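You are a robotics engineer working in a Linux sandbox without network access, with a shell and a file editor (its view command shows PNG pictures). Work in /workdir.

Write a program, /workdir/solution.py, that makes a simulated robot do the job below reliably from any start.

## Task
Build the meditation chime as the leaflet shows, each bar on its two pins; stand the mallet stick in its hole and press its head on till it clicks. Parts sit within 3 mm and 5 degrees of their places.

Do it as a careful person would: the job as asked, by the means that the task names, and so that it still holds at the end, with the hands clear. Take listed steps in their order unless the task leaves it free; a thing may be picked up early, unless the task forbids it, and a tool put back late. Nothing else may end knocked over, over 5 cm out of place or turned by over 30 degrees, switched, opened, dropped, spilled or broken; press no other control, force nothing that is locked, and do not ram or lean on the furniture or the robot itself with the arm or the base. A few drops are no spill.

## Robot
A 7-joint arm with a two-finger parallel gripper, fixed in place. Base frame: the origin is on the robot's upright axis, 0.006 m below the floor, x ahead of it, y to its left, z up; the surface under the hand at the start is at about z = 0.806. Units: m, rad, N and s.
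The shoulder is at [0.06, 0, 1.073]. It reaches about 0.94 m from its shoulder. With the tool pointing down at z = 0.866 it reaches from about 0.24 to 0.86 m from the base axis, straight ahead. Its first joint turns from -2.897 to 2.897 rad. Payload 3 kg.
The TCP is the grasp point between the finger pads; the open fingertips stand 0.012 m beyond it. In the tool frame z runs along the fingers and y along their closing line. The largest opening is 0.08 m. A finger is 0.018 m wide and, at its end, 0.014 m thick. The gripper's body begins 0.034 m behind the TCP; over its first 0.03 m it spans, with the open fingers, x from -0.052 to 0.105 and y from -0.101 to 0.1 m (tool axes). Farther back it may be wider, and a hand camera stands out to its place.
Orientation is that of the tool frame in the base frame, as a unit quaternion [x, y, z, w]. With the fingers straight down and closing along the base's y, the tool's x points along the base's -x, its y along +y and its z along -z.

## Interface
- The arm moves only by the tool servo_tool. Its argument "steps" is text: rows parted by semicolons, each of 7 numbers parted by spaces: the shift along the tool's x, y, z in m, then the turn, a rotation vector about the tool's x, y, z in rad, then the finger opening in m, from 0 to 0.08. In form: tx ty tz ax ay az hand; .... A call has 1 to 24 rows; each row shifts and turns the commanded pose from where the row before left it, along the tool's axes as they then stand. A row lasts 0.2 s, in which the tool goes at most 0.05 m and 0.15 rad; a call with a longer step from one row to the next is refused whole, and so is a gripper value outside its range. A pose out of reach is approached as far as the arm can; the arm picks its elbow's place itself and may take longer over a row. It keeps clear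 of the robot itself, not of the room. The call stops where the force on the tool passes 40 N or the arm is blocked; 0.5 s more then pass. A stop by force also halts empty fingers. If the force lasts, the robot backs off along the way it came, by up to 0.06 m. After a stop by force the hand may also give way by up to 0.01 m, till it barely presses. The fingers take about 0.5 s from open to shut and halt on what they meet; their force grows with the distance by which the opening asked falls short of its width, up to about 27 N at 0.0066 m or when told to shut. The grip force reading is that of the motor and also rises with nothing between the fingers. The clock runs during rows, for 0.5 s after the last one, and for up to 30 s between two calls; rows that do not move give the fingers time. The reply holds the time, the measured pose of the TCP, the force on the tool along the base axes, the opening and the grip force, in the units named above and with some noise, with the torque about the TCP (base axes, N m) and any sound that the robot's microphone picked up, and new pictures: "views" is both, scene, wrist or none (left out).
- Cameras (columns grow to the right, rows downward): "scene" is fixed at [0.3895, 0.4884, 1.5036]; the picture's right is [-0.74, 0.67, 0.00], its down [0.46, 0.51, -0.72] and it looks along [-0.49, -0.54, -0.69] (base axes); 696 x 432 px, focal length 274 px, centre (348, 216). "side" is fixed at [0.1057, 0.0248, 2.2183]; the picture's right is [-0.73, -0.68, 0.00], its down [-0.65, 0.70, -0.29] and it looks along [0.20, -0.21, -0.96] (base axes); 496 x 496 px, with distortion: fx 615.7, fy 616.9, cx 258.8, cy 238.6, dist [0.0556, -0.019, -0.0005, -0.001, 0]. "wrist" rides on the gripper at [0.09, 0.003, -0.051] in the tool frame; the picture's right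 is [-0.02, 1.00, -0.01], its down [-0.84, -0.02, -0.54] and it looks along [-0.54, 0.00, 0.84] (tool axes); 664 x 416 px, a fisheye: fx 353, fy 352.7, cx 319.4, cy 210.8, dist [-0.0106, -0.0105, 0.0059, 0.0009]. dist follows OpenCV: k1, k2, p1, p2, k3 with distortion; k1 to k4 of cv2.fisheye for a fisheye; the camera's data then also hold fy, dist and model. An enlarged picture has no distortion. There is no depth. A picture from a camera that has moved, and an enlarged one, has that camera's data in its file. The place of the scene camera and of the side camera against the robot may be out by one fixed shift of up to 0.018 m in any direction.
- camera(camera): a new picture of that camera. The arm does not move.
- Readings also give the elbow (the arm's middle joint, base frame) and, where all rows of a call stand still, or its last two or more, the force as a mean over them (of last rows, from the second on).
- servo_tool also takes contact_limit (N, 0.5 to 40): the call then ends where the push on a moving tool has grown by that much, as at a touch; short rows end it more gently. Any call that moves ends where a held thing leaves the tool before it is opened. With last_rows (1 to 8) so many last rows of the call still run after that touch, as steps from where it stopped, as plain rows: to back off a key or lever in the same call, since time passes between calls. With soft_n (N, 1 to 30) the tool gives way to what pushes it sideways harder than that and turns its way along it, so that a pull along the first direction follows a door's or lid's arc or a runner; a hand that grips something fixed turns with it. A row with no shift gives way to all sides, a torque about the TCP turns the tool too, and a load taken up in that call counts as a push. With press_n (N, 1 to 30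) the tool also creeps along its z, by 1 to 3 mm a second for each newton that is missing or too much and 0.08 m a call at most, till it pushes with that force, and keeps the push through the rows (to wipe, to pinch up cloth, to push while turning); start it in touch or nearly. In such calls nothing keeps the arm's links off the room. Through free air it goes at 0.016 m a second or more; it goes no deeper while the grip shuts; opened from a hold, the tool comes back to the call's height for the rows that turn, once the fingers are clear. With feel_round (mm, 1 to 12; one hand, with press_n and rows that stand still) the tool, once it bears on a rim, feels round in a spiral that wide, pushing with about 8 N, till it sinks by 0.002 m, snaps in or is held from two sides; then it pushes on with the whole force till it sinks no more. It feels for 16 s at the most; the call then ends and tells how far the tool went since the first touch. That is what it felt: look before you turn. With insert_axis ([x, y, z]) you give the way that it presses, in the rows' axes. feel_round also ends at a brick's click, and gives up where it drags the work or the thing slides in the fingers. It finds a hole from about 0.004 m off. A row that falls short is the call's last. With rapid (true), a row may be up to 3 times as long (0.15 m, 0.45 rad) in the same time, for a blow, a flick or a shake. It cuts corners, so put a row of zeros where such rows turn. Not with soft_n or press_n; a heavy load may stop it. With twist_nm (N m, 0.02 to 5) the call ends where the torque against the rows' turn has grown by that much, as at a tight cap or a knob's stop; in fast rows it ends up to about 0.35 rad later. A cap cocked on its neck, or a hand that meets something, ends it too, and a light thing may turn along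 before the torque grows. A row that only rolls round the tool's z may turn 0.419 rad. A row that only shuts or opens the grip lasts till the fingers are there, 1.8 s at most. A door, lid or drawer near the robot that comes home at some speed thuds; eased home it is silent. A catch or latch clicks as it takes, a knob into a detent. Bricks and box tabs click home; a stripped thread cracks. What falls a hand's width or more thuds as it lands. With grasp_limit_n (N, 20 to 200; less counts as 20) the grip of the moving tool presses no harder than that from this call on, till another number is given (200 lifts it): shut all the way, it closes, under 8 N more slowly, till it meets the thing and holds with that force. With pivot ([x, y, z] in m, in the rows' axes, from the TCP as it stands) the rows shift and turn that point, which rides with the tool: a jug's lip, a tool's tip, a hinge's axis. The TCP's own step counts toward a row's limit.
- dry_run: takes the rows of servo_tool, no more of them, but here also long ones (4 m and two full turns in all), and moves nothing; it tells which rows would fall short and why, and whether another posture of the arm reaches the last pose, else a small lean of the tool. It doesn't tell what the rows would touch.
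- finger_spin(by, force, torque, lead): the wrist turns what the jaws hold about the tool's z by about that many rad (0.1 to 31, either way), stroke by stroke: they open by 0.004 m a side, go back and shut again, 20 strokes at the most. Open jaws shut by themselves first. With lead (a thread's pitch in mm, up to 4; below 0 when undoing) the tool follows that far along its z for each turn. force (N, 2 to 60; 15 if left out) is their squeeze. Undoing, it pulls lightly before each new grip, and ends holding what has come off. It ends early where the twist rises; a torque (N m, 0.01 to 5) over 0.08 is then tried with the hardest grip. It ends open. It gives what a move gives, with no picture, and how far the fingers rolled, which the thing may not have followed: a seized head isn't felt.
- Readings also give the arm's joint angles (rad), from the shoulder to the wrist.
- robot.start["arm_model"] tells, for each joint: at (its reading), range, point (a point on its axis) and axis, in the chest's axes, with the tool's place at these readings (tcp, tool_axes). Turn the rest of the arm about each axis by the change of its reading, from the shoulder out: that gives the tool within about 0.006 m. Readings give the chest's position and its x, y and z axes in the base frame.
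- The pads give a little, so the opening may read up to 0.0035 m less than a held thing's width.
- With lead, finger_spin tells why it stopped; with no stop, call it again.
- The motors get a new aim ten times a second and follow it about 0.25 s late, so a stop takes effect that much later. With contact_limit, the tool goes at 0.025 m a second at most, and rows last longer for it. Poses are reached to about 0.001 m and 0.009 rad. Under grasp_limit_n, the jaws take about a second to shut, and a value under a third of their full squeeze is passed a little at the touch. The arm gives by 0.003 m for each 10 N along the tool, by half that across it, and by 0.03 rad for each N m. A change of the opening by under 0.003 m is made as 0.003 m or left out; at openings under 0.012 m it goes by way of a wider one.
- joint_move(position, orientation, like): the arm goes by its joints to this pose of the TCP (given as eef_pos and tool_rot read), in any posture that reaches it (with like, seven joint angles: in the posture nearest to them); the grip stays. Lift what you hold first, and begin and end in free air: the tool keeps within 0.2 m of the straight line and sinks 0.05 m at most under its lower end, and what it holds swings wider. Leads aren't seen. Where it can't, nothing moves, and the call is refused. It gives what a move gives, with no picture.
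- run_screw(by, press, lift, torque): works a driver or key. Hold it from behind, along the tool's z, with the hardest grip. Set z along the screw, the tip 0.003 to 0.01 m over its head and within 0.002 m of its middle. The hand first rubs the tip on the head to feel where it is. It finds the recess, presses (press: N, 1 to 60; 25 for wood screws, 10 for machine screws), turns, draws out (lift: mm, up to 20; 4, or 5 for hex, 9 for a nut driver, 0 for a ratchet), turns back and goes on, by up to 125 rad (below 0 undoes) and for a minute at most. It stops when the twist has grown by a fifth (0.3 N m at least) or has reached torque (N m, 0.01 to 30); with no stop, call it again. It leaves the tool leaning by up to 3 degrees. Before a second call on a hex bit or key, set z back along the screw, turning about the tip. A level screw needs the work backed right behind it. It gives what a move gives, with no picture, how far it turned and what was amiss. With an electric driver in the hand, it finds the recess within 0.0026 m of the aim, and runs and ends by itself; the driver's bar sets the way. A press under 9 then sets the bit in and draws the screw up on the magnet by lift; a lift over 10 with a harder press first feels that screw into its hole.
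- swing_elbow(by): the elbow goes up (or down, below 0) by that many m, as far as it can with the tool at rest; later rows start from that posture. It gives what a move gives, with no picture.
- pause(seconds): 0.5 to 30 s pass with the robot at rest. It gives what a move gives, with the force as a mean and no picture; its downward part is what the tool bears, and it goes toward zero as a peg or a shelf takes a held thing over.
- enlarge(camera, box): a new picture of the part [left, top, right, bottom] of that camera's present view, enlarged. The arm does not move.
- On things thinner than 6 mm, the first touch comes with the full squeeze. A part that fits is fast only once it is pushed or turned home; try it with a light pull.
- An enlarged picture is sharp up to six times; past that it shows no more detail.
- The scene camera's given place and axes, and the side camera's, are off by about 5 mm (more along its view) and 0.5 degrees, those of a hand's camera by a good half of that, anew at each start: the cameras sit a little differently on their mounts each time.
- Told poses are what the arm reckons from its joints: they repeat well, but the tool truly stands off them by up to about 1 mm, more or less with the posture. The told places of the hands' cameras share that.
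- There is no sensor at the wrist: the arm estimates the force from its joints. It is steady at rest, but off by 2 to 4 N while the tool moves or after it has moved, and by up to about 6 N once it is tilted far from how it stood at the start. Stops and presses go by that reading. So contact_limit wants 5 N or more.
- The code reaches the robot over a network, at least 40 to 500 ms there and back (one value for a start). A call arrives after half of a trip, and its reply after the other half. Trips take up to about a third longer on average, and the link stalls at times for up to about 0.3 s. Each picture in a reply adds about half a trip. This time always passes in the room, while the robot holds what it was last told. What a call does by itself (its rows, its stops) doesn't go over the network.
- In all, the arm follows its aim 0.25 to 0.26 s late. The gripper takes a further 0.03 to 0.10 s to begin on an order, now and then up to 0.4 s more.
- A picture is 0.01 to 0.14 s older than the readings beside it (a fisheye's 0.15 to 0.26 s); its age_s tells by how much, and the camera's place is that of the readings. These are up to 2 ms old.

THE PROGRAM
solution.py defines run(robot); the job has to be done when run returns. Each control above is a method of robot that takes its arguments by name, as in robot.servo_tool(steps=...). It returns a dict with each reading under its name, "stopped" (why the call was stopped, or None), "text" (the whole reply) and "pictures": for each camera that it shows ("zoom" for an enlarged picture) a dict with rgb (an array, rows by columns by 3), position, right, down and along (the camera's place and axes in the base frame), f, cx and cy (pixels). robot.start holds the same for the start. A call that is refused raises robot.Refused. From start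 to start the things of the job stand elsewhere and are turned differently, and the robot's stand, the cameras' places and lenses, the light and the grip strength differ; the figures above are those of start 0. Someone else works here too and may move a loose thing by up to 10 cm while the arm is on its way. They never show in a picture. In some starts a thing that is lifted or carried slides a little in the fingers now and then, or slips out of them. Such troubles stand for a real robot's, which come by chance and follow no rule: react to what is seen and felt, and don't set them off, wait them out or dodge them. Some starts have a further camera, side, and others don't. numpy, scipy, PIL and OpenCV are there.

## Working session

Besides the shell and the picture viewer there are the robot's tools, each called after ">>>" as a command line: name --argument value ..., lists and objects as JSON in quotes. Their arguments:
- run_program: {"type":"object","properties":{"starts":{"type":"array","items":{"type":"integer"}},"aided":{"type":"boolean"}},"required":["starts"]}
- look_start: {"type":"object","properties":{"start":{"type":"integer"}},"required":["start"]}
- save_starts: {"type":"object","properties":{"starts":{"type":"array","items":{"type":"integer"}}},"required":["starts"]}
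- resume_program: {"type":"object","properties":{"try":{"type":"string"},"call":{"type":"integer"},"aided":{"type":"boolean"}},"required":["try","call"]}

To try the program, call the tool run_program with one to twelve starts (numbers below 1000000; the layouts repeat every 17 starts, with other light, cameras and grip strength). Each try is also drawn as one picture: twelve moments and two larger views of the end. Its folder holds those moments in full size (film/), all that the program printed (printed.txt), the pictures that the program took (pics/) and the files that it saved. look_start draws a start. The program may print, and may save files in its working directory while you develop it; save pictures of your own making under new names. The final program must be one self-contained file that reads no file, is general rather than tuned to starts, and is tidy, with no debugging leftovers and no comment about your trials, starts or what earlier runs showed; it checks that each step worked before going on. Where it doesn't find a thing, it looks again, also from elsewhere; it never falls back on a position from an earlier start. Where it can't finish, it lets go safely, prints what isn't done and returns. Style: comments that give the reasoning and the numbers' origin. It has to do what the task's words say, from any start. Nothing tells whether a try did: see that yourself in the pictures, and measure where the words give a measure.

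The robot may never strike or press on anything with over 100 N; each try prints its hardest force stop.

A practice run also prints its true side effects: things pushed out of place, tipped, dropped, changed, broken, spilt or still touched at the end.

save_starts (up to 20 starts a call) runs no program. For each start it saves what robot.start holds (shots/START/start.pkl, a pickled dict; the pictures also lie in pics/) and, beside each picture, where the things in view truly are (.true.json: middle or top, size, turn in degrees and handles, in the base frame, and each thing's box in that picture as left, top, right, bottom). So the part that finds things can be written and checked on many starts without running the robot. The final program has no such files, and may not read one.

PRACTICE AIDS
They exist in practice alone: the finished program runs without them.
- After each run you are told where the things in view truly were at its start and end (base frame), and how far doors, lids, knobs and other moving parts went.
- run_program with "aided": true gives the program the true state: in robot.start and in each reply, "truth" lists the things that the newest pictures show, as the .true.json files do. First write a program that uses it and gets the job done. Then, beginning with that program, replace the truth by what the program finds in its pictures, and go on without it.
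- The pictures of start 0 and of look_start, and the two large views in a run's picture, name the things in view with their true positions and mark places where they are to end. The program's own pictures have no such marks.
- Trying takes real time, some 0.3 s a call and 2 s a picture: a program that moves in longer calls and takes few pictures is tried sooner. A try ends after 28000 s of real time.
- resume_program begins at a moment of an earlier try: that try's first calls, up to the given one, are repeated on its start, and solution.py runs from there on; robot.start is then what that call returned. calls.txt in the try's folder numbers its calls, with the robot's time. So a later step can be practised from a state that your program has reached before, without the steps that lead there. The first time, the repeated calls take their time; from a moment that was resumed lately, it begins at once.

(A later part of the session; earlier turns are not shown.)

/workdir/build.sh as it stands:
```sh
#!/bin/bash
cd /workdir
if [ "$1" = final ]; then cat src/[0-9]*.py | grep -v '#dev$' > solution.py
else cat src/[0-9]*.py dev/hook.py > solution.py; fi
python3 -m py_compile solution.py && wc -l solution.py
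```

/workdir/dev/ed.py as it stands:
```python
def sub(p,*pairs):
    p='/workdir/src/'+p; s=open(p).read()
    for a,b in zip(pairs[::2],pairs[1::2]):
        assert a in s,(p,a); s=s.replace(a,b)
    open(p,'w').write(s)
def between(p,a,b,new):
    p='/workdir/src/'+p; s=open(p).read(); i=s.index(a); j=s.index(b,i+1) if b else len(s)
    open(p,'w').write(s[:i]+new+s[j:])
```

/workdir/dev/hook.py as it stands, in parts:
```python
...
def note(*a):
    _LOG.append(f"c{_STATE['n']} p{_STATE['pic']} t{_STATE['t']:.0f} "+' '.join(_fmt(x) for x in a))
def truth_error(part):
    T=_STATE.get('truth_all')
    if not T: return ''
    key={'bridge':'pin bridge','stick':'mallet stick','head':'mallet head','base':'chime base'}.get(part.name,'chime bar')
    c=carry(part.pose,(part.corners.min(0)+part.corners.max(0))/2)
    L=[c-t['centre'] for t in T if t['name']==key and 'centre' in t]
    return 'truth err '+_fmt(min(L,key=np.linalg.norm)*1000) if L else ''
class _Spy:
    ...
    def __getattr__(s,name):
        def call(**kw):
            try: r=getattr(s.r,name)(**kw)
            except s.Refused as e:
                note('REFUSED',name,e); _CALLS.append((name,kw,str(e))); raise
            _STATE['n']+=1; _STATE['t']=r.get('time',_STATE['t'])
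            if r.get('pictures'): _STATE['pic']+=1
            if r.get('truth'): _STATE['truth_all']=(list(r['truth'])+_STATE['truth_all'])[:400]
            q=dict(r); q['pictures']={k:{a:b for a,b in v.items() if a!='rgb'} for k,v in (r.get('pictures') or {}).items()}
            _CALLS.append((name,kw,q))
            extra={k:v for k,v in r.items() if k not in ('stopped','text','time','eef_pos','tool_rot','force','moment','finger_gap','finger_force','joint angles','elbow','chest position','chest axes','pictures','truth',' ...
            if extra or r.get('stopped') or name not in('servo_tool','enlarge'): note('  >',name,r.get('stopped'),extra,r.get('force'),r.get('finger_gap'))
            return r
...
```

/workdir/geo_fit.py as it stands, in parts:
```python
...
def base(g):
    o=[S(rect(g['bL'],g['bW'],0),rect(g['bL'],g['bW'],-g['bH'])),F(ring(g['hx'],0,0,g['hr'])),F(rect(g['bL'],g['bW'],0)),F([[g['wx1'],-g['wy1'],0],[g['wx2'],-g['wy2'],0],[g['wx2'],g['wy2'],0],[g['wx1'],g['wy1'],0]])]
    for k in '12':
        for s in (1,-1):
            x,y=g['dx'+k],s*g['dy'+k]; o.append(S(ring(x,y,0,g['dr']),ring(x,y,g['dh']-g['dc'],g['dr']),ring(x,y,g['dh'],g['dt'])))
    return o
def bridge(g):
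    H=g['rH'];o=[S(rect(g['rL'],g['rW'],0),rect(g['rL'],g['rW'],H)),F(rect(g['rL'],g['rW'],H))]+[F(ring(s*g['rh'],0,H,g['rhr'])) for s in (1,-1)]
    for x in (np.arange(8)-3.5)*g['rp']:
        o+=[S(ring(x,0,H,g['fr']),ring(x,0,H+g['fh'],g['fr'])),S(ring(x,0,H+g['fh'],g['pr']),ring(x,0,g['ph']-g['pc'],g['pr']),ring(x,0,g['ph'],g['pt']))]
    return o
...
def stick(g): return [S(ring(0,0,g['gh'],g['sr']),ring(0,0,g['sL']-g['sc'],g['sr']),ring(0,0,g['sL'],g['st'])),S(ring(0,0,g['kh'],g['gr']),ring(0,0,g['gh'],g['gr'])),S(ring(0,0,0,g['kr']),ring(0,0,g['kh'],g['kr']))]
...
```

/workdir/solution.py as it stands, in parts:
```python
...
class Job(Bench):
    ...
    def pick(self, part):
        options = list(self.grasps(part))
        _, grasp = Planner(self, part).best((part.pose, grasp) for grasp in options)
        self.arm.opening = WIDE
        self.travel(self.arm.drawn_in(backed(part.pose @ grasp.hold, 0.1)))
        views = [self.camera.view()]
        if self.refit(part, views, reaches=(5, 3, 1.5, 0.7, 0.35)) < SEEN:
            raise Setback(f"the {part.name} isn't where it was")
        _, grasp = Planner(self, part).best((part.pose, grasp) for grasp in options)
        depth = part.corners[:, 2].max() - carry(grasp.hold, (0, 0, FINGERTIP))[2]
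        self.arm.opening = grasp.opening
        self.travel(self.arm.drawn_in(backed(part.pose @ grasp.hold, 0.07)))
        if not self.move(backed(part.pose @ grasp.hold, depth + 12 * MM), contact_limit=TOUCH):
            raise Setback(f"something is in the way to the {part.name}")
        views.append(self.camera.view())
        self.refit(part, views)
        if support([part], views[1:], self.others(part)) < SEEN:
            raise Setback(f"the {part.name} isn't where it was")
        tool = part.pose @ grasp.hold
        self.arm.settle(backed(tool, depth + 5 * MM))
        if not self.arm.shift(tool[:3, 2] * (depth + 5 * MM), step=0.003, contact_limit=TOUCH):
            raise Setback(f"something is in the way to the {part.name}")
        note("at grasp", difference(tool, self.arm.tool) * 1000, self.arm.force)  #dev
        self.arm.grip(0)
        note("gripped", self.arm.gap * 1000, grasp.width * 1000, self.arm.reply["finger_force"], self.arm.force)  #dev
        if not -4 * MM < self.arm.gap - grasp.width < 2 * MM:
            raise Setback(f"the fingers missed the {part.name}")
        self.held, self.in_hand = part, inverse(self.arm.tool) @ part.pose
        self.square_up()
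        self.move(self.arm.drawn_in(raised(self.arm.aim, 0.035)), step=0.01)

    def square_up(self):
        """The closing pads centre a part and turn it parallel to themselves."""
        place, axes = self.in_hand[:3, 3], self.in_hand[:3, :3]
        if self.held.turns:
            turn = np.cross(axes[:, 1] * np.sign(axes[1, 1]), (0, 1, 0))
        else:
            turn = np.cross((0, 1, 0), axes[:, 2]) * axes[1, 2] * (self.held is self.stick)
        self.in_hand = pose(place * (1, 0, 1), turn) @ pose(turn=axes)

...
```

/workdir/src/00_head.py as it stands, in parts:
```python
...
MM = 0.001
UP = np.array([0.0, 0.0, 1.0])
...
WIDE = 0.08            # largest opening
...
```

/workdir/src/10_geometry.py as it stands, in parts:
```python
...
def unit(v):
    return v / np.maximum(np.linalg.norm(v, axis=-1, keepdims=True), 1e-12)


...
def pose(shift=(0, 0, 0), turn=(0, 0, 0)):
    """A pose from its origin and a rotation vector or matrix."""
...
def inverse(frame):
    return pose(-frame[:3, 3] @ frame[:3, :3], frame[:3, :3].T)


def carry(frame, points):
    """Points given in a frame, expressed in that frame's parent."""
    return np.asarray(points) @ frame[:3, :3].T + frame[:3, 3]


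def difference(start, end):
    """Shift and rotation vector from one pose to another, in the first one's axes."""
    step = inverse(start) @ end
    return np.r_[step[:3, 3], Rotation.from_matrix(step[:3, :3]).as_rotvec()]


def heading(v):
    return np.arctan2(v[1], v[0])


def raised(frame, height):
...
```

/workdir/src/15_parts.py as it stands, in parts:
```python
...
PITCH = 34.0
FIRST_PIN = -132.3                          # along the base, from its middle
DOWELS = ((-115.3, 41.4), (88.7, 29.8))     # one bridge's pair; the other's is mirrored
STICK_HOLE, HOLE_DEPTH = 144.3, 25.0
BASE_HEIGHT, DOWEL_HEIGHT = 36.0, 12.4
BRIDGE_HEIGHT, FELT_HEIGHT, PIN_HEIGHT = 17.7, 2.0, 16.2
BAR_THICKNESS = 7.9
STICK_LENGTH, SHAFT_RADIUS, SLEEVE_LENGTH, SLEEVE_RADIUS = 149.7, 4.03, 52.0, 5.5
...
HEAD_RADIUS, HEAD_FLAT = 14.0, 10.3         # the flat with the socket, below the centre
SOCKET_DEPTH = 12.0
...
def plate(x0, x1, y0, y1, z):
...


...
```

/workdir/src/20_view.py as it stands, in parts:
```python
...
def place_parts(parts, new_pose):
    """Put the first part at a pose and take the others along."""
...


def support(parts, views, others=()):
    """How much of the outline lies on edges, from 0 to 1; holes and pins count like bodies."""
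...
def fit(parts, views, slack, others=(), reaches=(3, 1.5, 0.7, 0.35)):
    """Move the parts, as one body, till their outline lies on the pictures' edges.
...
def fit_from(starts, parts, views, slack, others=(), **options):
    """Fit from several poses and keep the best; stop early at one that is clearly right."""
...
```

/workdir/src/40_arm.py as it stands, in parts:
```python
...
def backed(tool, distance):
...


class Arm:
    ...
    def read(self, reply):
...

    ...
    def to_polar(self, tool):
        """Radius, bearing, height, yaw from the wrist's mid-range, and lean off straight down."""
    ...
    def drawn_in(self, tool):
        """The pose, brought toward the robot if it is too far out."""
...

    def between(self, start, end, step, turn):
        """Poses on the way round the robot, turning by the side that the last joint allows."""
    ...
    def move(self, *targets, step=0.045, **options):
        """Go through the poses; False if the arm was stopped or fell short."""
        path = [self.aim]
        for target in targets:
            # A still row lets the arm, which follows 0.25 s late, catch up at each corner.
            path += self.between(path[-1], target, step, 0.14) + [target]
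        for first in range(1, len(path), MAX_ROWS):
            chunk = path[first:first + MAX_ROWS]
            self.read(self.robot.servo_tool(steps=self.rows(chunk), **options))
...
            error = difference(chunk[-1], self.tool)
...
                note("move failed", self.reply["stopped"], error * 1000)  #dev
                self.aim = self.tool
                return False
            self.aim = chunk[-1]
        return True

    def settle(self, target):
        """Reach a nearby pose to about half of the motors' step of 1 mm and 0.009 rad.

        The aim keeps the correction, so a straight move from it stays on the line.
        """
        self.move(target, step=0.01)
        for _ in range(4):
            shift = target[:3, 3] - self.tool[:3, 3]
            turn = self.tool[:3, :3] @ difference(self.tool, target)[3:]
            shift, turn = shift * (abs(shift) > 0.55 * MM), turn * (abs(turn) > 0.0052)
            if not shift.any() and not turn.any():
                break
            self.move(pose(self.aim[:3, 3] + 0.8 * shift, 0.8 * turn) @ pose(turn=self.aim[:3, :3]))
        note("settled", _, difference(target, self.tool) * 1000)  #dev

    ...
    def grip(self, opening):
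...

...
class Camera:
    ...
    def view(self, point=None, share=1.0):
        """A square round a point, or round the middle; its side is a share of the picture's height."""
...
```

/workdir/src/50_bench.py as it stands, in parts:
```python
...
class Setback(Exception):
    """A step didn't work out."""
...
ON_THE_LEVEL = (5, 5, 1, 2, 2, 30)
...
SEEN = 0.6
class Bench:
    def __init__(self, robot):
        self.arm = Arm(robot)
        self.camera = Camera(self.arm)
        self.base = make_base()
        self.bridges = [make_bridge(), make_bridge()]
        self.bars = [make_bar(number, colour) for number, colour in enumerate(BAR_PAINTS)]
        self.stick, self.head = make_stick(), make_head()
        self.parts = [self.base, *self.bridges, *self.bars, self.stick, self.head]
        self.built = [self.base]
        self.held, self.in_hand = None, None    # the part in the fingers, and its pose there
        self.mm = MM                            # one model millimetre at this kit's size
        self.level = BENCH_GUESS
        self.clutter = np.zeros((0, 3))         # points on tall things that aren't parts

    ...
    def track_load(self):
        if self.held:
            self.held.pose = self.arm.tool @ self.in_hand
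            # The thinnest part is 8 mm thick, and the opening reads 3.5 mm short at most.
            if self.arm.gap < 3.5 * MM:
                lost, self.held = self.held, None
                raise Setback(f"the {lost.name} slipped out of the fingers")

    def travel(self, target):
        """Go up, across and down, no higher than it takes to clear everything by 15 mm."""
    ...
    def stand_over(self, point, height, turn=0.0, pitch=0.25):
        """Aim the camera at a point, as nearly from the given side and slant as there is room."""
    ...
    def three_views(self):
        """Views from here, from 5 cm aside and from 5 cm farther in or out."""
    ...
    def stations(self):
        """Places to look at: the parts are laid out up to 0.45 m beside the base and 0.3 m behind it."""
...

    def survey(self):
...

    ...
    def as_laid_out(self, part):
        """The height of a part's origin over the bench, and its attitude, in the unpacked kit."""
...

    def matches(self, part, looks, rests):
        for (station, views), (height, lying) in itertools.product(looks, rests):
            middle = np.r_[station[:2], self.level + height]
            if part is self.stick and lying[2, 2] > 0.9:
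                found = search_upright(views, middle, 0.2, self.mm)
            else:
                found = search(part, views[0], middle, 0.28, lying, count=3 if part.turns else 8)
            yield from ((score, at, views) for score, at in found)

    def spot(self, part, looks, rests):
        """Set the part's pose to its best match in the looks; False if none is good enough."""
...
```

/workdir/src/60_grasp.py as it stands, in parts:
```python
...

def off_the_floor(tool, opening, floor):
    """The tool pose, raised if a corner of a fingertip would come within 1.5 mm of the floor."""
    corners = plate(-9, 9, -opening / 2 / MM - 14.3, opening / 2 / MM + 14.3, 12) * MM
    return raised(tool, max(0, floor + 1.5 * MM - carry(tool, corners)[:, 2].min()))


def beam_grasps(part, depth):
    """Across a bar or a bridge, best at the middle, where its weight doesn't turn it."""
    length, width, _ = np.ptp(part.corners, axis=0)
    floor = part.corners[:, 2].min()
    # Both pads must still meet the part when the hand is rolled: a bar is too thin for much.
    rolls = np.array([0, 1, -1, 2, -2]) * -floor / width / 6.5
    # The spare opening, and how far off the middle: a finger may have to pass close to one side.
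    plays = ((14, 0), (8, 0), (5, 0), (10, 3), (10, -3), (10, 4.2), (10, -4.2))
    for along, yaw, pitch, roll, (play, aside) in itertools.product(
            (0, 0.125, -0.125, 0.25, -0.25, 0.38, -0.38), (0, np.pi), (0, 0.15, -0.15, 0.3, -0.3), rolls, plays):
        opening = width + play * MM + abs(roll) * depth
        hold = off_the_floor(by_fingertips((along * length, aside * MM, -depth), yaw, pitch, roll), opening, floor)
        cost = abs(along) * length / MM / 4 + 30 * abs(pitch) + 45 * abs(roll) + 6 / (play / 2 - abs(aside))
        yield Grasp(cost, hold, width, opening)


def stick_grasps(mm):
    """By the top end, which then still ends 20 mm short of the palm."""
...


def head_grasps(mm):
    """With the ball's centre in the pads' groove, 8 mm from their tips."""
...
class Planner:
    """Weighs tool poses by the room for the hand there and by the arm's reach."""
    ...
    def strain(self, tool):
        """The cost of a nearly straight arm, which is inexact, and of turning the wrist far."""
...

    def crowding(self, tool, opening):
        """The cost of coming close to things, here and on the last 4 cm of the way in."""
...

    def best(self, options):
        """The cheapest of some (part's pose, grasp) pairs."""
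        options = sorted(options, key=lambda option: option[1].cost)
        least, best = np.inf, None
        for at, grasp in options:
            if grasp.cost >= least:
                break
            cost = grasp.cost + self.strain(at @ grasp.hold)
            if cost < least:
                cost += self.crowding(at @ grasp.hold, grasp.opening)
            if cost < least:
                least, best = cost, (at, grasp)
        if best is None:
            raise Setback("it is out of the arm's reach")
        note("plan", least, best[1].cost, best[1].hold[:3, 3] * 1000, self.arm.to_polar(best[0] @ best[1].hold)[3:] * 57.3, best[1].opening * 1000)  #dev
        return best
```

View /workdir/v/a.png

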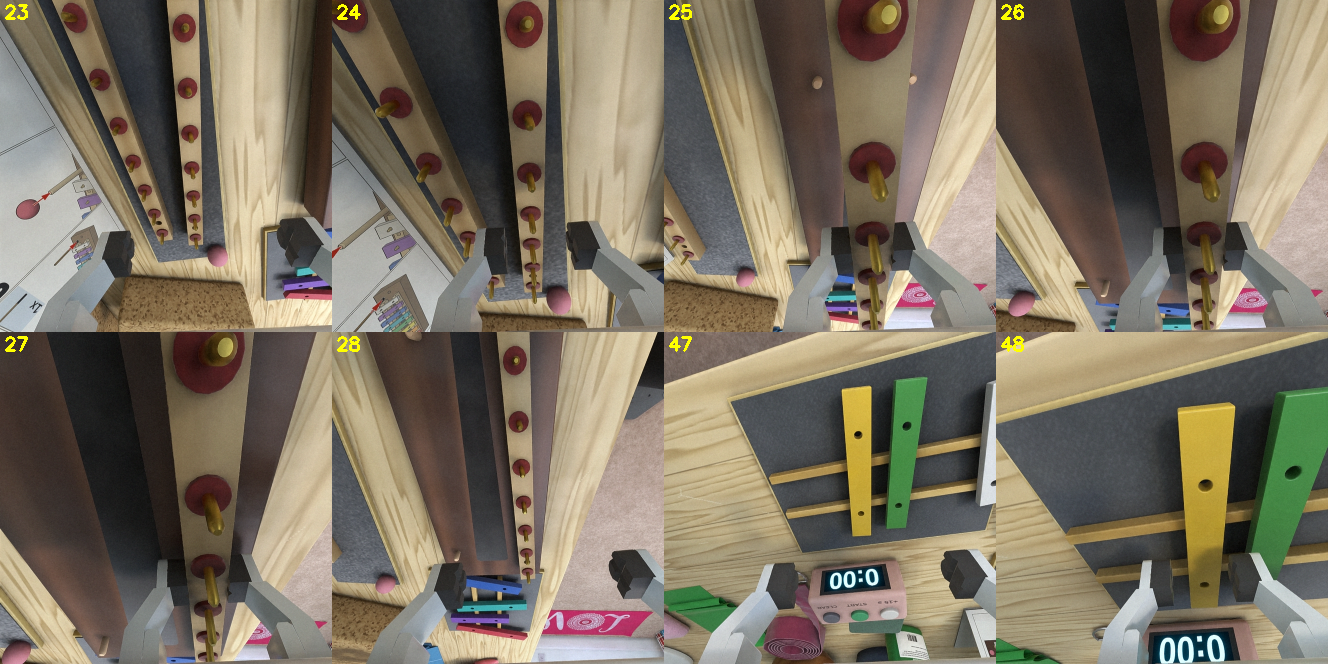

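```bash
cd /workdir; cat > src/70_job.py <<'E'
# ---------------------------------------------------------------------------
# The job
# ---------------------------------------------------------------------------

TOUCH = 8       # N; the force reading errs by up to 4 N while the arm moves
WIDELY = (5, 3, 1.5, 0.7, 0.35)     # reaches (mm) for a fit that starts from a rough pose


class Job(Bench):

    # -- where things belong --

    def seat(self, part):
        if part in self.bridges:
            first, last = np.array(DOWELS) * (1, 2 * self.bridges.index(part) - 1)
            place, yaw = (*(first + last) / 2, BRIDGE_HEIGHT), heading(last - first)
        elif part in self.bars:
            along = FIRST_PIN + PITCH * self.bars.index(part)
            place, yaw = (along, 0, BRIDGE_HEIGHT + FELT_HEIGHT + BAR_THICKNESS), np.pi / 2
        elif part is self.stick:
            place, yaw = (STICK_HOLE, 0, STICK_LENGTH - HOLE_DEPTH), 0
        else:
            return self.stick.pose @ pose(UP * (HEAD_FLAT - SOCKET_DEPTH) * self.mm)
        return self.base.pose @ pose(np.array(place) * self.mm, (0, 0, yaw))

    def overlap(self, part):
        """How far a part slides over its pegs or into its hole."""
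        if part.turns:
            return (DOWEL_HEIGHT if part in self.bridges else PIN_HEIGHT - FELT_HEIGHT) * self.mm
        return (HOLE_DEPTH if part is self.stick else SOCKET_DEPTH) * self.mm

    def on_seat(self, part, above=0.0):
        """Whether the part's middle is within the task's 3 mm and 5 degrees of its place."""
        offset = inverse(self.seat(part)) @ part.pose
        middle = (0, 0, part.corners[:, 2].min() / 2)
        shift = carry(offset, middle) - middle - UP * above
        askew = abs(offset[1, 0]) * bool(part.turns)
        note("on seat?", part.name, shift * 1000, offset[:2, 2] * 57.3, askew * 57.3)  #dev
        return np.linalg.norm(shift) < 3 * MM and np.hypot(np.linalg.norm(offset[:2, 2]), askew) < np.radians(5)

    # -- measuring --

    def refit(self, part, views, slack=(5, 5, 4, 20, 20, 50), **options):
        if part is self.head:
            slack = (*slack[:3], 0.1, 0.1, 0.1)     # a ball's turns can't be seen
        before = part.pose  #dev
        seen = fit([part], views, slack, self.others(part), **options)
        note("refit", part.name, seen, difference(before, part.pose) * 1000, truth_error(part))  #dev
        return seen

    def confirm(self, part, views, **options):
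        """Refine a loose part's pose; the newest view has to show it."""
        self.refit(part, views, **options)
        if support([part], views[-1:], self.others(part)) < SEEN:
            self.lose(part)
            raise Setback(f"the {part.name} isn't where it was")

    def confirm_chime(self, views):
        before = self.base.pose
        others = self.others(*self.built)
        fit(self.built, views, ON_THE_LEVEL, others)
        # Close over the base, the load hides and shades much of it.
        seen = support(self.built, views[-1:], others)
        note("chime", seen, difference(before, self.base.pose) * 1000, truth_error(self.base))  #dev
        if seen < 0.4:
            place_parts(self.built, before)
            self.chime_lost = True
            raise Setback("the base isn't where it was")

    def measure_load(self, view):
        """Where the held part sits in the fingers; along the pads it may have slid or turned."""
        part = self.held
        slack = (3, 1, 2, 10, 50, 10) if part.turns else (3, 3, 3, 30, 30, 30)
        if self.refit(part, [view], slack) < 0.8:
            slides = itertools.product((0, -5 * MM, 5 * MM), (0, 4 * MM), (0, -0.08, 0.08, -0.2, 0.2))
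            starts = [self.arm.tool @ pose((x, 0, z), (0, turn, 0)) @ self.in_hand for x, z, turn in slides]
            seen = fit_from(starts, [part], [view], slack, self.others(part), reaches=WIDELY)
            note("slid?", seen)  #dev
        self.in_hand = inverse(self.arm.tool) @ part.pose
        note("in hand", self.in_hand[:3, 3] * 1000, self.in_hand[:3, 2] * 1000)  #dev

    # -- picking up --

    def grasps(self, part):
        if part is self.stick:
            return stick_grasps(self.mm)
        if part is self.head:
            return head_grasps(self.mm)
        # Held deeper, a bar would be off its pins when the fingers stop over its neighbour.
        return beam_grasps(part, 6 * MM if part in self.bars else 13 * MM)

    def pick(self, part):
        grasps = list(self.grasps(part))
        _, grasp = Planner(self, part).best(part, grasps)
        self.arm.opening = WIDE
        self.travel(self.arm.drawn_in(backed(part.pose @ grasp.hold, 0.1)))
        views = [self.camera.view()]
        self.confirm(part, views, reaches=WIDELY)

        wanted, grasp = Planner(self, part).best(part, grasps)
        if wanted is not part.pose:
            self.draw_aside(part, wanted, grasp)
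            return
        depth = part.corners[:, 2].max() - carry(grasp.hold, fingertips(grasp.opening))[:, 2].min()
        self.arm.opening = grasp.opening
        self.travel(self.arm.drawn_in(backed(part.pose @ grasp.hold, 0.08)))
        self.feel_down(backed(part.pose @ grasp.hold, depth + 10 * MM), part.pose @ grasp.hold)
        views.append(self.camera.view())
        self.confirm(part, views)
        tool = part.pose @ grasp.hold
        self.arm.settle(backed(tool, depth + 5 * MM))
        self.feel_down(backed(self.arm.aim, -depth - 5 * MM), tool)
        note("at grasp", difference(tool, self.arm.tool) * 1000, self.arm.force, self.arm.gap * 1000)  #dev

        self.arm.grip(0)
        note("gripped", self.arm.gap * 1000, grasp.width * 1000, self.arm.reply["finger_force"], self.arm.force)  #dev
        if not -4 * MM < self.arm.gap - grasp.width < 2 * MM:
            self.arm.grip(grasp.opening)
            raise Setback(f"the fingers missed the {part.name}")
        self.held, self.in_hand, self.taken_from = part, inverse(self.arm.tool) @ part.pose, part.pose
        self.square_up()
        self.move(self.arm.drawn_in(raised(self.arm.aim, 0.035)), step=0.01)

    def feel_down(self, tool, grasp_pose):
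        if not self.move(tool, step=0.005, contact_limit=TOUCH):
            self.snags.append(grasp_pose)
            raise Setback("something is in the hand's way")

    def draw_aside(self, part, wanted, grasp):
        """Make room for a finger: slide the part sideways under the shut fingertips."""
        way = wanted[:3, 3] - part.place
        # Shut, the tips are 9 mm wider than the part; they overhang on its free side.
        touch = pose(unit(way) * 3 * MM) @ part.pose @ off_the_floor(grasp.hold, 0, 0)
        self.arm.opening = 0
        self.travel(raised(touch, 0.03))
        if not self.move(raised(touch, -6 * MM), step=0.003, contact_limit=TOUCH):
            note("touch", (self.arm.tool - touch)[:3, 3] * 1000, way * 1000)  #dev
            if abs(self.arm.tool[2, 3] - touch[2, 3]) < 5 * MM:
                self.arm.shift(way, step=0.001, press_n=6)
        self.move(raised(self.arm.aim, 0.04))

    def square_up(self):
        """The closing pads centre a part and turn it parallel to themselves."""
        place, axes = self.in_hand[:3, 3], self.in_hand[:3, :3]
        if self.held.turns:
            turn = np.cross(axes[:, 1] * np.sign(axes[1, 1]), (0, 1, 0))
        else:
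            turn = np.cross((0, 1, 0), axes[:, 2]) * axes[1, 2] * (self.held is self.stick)
        self.in_hand = pose(place * (1, 0, 1), turn) @ pose(turn=axes)

    # -- putting in place --

    def release_height(self, part, opening):
        """A finger doesn't fit between two seated bars, so a bar slides down its pins from there."""
        if part not in self.bars or not set(self.built) & set(self.bars):
            return 0.0
        return 1.2 * MM - carry(inverse(self.in_hand), fingertips(opening))[:, 2].min()

    def place(self, part):
        opening = self.arm.gap + 10 * MM
        spins = [pose(turn=(0, 0, angle)) for angle in np.linspace(0, 2 * np.pi, part.turns or 12, endpoint=False)]
        seat = raised(self.seat(part), self.release_height(part, opening) + MM)
        spin = min(spins, key=lambda spin: Planner(self, part).cost(seat @ spin @ inverse(self.in_hand), opening))

        def tool_for(height, aside=0.0):
            return pose(UP * aside) @ self.seat(part) @ pose(UP * height) @ spin @ inverse(self.in_hand)

        def look(views):
            views.append(self.camera.view())
            self.measure_load(views[-1])
            self.confirm_chime(views)
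            if part is self.head:
                self.refit(self.stick, views + self.stick_views)

        # The first look is from beside the seat, where the load doesn't hide the pegs.
        overlap, views = self.overlap(part), []
        hover = tool_for(overlap + 0.05)
        if part in self.bridges:
            hover = pose((self.base.place - seat[:3, 3]) * (1, 1, -1)) @ hover @ pose((0.05, 0, 0))
        elif part in self.bars:
            hover = pose(-0.025 * self.base.pose[:3, 0] - 0.015 * UP) @ hover
        self.travel(hover)
        look(views)
        self.move(tool_for(overlap + 0.025), tool_for(overlap + 0.008), step=0.02)
        look(views)
        self.arm.settle(tool_for(overlap + 0.004))

        above = self.release_height(part, opening)
        way = overlap + 0.004 - (above or -2 * MM) + (0 if part.turns else 0.012)
        self.arm.shift(-way * self.seat(part)[:3, 2], step=0.002, contact_limit=30 if part is self.head else TOUCH)
        self.track_load()
        note("lowered", difference(self.seat(part) @ spin, part.pose) * 1000, above * 1000, self.arm.force)  #dev
        look(views)
        if not self.on_seat(part, above) and part.turns:
            raise Setback(f"the {part.name} didn't go onto its seat")
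        self.let_go(opening)
        self.inspect(part)

    def let_go(self, opening):
        self.held = None
        self.arm.grip(opening)
        self.move(backed(self.arm.aim, 0.035), step=0.015)
        self.arm.opening = WIDE
        self.move(self.arm.drawn_in(backed(self.arm.aim, 0.065)))

    def inspect(self, part):
        views = [self.camera.view()]
        part.pose = self.seat(part)
        self.confirm_chime(views)
        part.pose = self.seat(part)
        if not part.turns:
            for turn in (-0.9, 0.9):
                if self.stand_over(part.place - UP * 0.03, 0.14, turn, -0.2):
                    views.append(self.camera.view())
            self.stick_views = views
        self.confirm(part, views, slack=(5, 5, 8, 30, 30, 50), reaches=WIDELY)
        if not self.on_seat(part) and part.turns:
            raise Setback(f"the {part.name} doesn't sit right")
        if part in self.bridges:
            part.pose = self.seat(part)     # the dowels hold it closer than the camera measures
        self.built.append(part)

    # -- the whole --

    def install(self, part):
        note("=====", part.name)  #dev
        for _ in range(5):
            try:
                if part.pose is None:
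                    self.seek(part)
                if self.held is None:
                    self.pick(part)
                if self.held:
                    return self.place(part)
            except Setback as setback:
                note("SETBACK", setback)  #dev
                self.arm.move(self.arm.drawn_in(raised(self.arm.aim, 0.04)), step=0.015)
        raise Setback(f"the {part.name} couldn't be fitted")

    def build(self):
        self.survey()
        self.bridges.sort(key=lambda bridge: np.linalg.norm(bridge.place - self.base.place))
        for part in (*self.bridges, *self.bars, self.stick, self.head):
            self.install(part)


E
python3 - <<'E'
exec(open('/workdir/dev/ed.py').read())
between('60_grasp.py','def off_the_floor','def beam_grasps','''def fingertips(opening):
    """The outer corners of the fingertips in the tool frame."""
    return plate(-9, 9, -opening / 2 / MM - 14.3, opening / 2 / MM + 14.3, 12) * MM


def off_the_floor(tool, opening, floor):
    """The tool pose, raised if a fingertip would come within 1.5 mm of the floor."""
    return raised(tool, max(0, floor + 1.5 * MM - carry(tool, fingertips(opening))[:, 2].min()))


''')
sub('60_grasp.py','(10, 4.2), (10, -4.2)','(10, 4), (10, -4)','+ 6 / (play','+ 12 / (play')
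between('60_grasp.py','    def best(',None,'''    def cost(self, tool, opening):
        return self.strain(tool) + self.crowding(tool, opening)

    def best(self, part, grasps):
        """The cheapest grasp, and the pose that the part needs for it: its own, or one a little aside."""
        options = [(grasp.cost, part.pose, grasp) for grasp in grasps]
        for aside in (-15, -10, -6, 6, 10, 15) * bool(part.turns):
            moved = part.pose @ pose((0, aside * MM, 0))
            options += [(grasp.cost + 6 + abs(aside) / 4, moved, grasp) for grasp in grasps if grasp.cost < 2]
        least, best = np.inf, None
        for cost, at, grasp in sorted(options, key=lambda option: option[0]):
            if cost >= least:
                break
            tool = at @ grasp.hold
            cost += self.strain(tool)
            if cost < least:
                cost += self.crowding(tool, grasp.opening)
                # A grasp like one that was blocked before is likely to be blocked again.
                likeness = [np.linalg.norm(difference(snag, tool) * (50, 50, 50, 3, 3, 1)) for snag in self.bench.snags]
                cost += 8 * np.sum(np.exp(-np.square(likeness)))
            if cost < least:
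                least, best = cost, (at, grasp)
        if best is None:
            raise Setback(f"the {part.name} is out of reach")
        note("plan", least, best[1].cost, best[1].hold[:3, 3] * 1000, self.arm.to_polar(best[0] @ best[1].hold)[3:] * 57.3, best[1].opening * 1000, best[0] is not part.pose and "DRAG" or "")  #dev
        return best


''')
sub('50_bench.py','''        self.mm = MM ''','''        self.last_seen = {}                     # where lost parts were last
        self.snags = []                         # grasp poses that turned out to be blocked
        self.mm = MM ''','''                lost, self.held = self.held, None
''','''                lost, self.held = self.held, None
                self.lose(lost)
''','''    def matches(self''','''    def lose(self, part):
        self.last_seen[part], part.pose = part.place, None

    def seek(self, part):
        """Look for a lost part round where it was last, then all over the bench."""
        last = np.r_[self.last_seen.get(part, self.base.place)[:2], self.level]
        self.arm.opening = WIDE
        for station in (last, *sorted(self.stations(), key=lambda station: np.linalg.norm(station - last))):
            if self.stand_over(station, 0.3) and self.spot(part, [(station, self.three_views())], self.as_laid_out(part)):
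                return
        raise Setback(f"the {part.name} wasn't found")

    def matches(self''')
between('40_arm.py','            # Poses are reached to 1 mm','        return True\n','''            # Poses are reached to 1 mm and 0.009 rad; far more than that is a failure.
            error = difference(chunk[-1], self.tool)
            if self.reply["stopped"] or np.linalg.norm(error[:3]) > 6 * MM or np.linalg.norm(error[3:]) > 0.04:
                note("move ended", str(self.reply["stopped"])[:70], error * 1000, self.force)  #dev
                self.aim = self.got_to([self.aim] + chunk)
                return False
            self.aim = chunk[-1]
''')
sub('40_arm.py','''    def settle(self''','''    def got_to(self, path):
        """The arm's aim after a stop: as far along the path as the tool got, unless it left the path."""
        poses = [at for a, b in zip(path, path[1:]) for at in (a, *self.between(a, b, 0.3 * MM, 0.004))]
        gaps = [np.linalg.norm((at - self.tool) * (0.1, 0.1, 0.1, 1)) for at in poses]
        return poses[np.argmin(gaps)] if min(gaps) < 3 * MM else self.tool

    def settle(self''')
s=open('/workdir/dev/hook.py').read()
s=s.replace("and 'times;' not in k}","and 'times;' not in k and 'stopped in' not in k}").replace("if extra or r.get('stopped') or name not in('servo_tool','enlarge'): note('  >',name,r.get('stopped'),extra,","if (extra and name!='swing_elbow') or (r.get('stopped') and 'as was asked' not in r['stopped']): note('  >',name,r.get('stopped'),extra,")
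open('/workdir/dev/hook.py','w').write(s)
E
./build.sh
```

```text
1366 solution.py
```

>>> run_program --starts '[4,13]' --aided true

```text
start 4: the program ran to its end; ended at 511 s after 352 calls; force stops 1, the hardest at 40 N; side effects: none; picture: runs/009_start4/film.png
truly, at the start (base frame, m): chime base middle [0.421, -0.02, 0.821], turned -92.0 degrees; pin bridge middle [0.593, -0.009, 0.821], turned 87.0 degrees; pin bridge middle [0.644, -0.004, 0.821], turned -100.0 degrees; chime bar middle [0.475, 0.407, 0.817], turned 71.0 degrees; chime bar middle [0.375, -0.311, 0.817], turned 101.0 degrees; chime bar middle [0.453, 0.297, 0.817], turned -94.0 degrees; chime bar middle [0.437, 0.215, 0.817], turned -83.0 degrees; chime bar middle [0.376, -0.232, 0.817], turned -104.0 degrees; chime bar middle [0.445, 0.337, 0.817], turned 84.0 degrees; chime bar middle [0.374, -0.409, 0.817], turned 102.0 degrees; chime bar middle [0.371, -0.358, 0.817], turned 90.0 degrees; mallet stick middle [0.611, -0.194, 0.88], turned 28.0 degrees; mallet head middle [0.638, 0.271, 0.808], turned 164.0 degrees; bar board middle [0.451, 0.311, 0.804], turned -99.0 degrees; bridge board middle [0.621, -0.01, 0.81], turned -93.0 degrees
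truly, at the end (base frame, m): chime base middle [0.421, -0.02, 0.821], turned -92.0 degrees; pin bridge middle [0.385, -0.005, 0.851], turned 91.0 degrees; pin bridge middle [0.458, -0.007, 0.851], turned -95.0 degrees; chime bar middle [0.427, 0.116, 0.858], turned 88.0 degrees; chime bar middle [0.425, 0.08, 0.858], turned 88.0 degrees; chime bar middle [0.423, 0.046, 0.858], turned -92.0 degrees; chime bar middle [0.421, 0.012, 0.858], turned -92.0 degrees; chime bar middle [0.421, -0.024, 0.858], turned -92.0 degrees; chime bar middle [0.419, -0.058, 0.858], turned 88.0 degrees; chime bar middle [0.418, -0.094, 0.858], turned 88.0 degrees; chime bar middle [0.416, -0.128, 0.858], turned 88.0 degrees; mallet stick middle [0.416, -0.168, 0.883], turned 36.0 degrees; mallet head middle [0.416, -0.168, 0.961], turned 98.0 degrees; bar board middle [0.381, -0.333, 0.804], turned -93.0 degrees; add key middle [0.578, -0.384, 0.854], slid to -0.0 (shut 0.0, open 0.002); start key middle [0.576, -0.424, 0.854], slid to -0.0 (shut 0.0, open 0.002)
truly, parts that move: middle bench drawer slides from 0 (shut) to 360 (open) mm: 0 at the start, 0 to 0 on the way, 0 at the end; add key slides from 0 (shut) to 2 (open) mm: -0 at the start, -0 to -0 on the way, -0 at the end; start key slides from 0 (shut) to 2 (open) mm: -0 at the start, -0 to -0 on the way, -0 at the end; mat spray trigger turns from 0 (shut) to 20 (open) degrees: -0 at the start, -0 to -0 on the way, -0 at the end

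start 13: the program ran to its end; ended at 653 s after 277 calls; force stops 1, the hardest at 49 N; side effects: none; picture: runs/009_start13/film.png
truly, at the start (base frame, m): chime base middle [0.534, 0.178, 0.824], turned -79.0 degrees; pin bridge middle [0.706, 0.246, 0.825], turned 88.0 degrees; pin bridge middle [0.762, 0.231, 0.825], turned 95.0 degrees; chime bar middle [0.475, 0.592, 0.82], turned -103.0 degrees; chime bar middle [0.568, -0.229, 0.82], turned 107.0 degrees; chime bar middle [0.538, -0.171, 0.82], turned 88.0 degrees; chime bar middle [0.534, -0.133, 0.82], turned 88.0 degrees; chime bar middle [0.491, 0.477, 0.82], turned -78.0 degrees; chime bar middle [0.511, 0.404, 0.82], turned 82.0 degrees; chime bar middle [0.508, 0.533, 0.82], turned -83.0 degrees; chime bar middle [0.527, -0.053, 0.82], turned -80.0 degrees; mallet stick middle [0.756, 0.064, 0.887], turned -75.0 degrees; mallet head middle [0.681, 0.435, 0.82], turned -100.0 degrees; bar board middle [0.495, 0.512, 0.807], turned -83.0 degrees
truly, at the end (base frame, m): chime base middle [0.534, 0.178, 0.824], turned -79.0 degrees; pin bridge middle [0.493, 0.184, 0.856], turned 104.0 degrees; pin bridge middle [0.569, 0.199, 0.856], turned 98.0 degrees; chime bar middle [0.507, 0.317, 0.864], turned -78.0 degrees; chime bar middle [0.513, 0.281, 0.864], turned 101.0 degrees; chime bar middle [0.52, 0.246, 0.864], turned 102.0 degrees; chime bar middle [0.528, 0.21, 0.864], turned 102.0 degrees; chime bar middle [0.534, 0.174, 0.864], turned -79.0 degrees; chime bar middle [0.509, 0.381, 0.807], turned 97.0 degrees; chime bar middle [0.508, 0.533, 0.82], turned -83.0 degrees; chime bar middle [0.527, -0.053, 0.82], turned -80.0 degrees; mallet stick middle [0.756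, 0.064, 0.887], turned -75.0 degrees; mallet head middle [0.681, 0.435, 0.82], turned -100.0 degrees; bar board middle [0.495, 0.512, 0.807], turned -83.0 degrees; bridge board middle [0.736, 0.236, 0.813], turned -86.0 degrees; middle bench drawer middle [0.623, 0.19, 0.666], slid to 0.0 (shut 0.0, open 0.36)
truly, parts that move: middle bench drawer slides from 0 (shut) to 360 (open) mm: 0 at the start, 0 to 0 on the way, 0 at the end; add key slides from 0 (shut) to 2 (open) mm: -0 at the start, -0 to -0 on the way, -0 at the end; start key slides from 0 (shut) to 2 (open) mm: -0 at the start, -0 to -0 on the way, -0 at the end; mat spray trigger turns from 0 (shut) to 20 (open) degrees: -0 at the start, -0 to -0 on the way, -0 at the end; clear key slides from 0 (shut) to 2 (open) mm: -0 at the start, -0 to -0 on the way, -0 at the end
in install
    raise Setback(f"the {part.name} couldn't be fitted")
<run_path>.Setback: the blue bar couldn't be fitted
```

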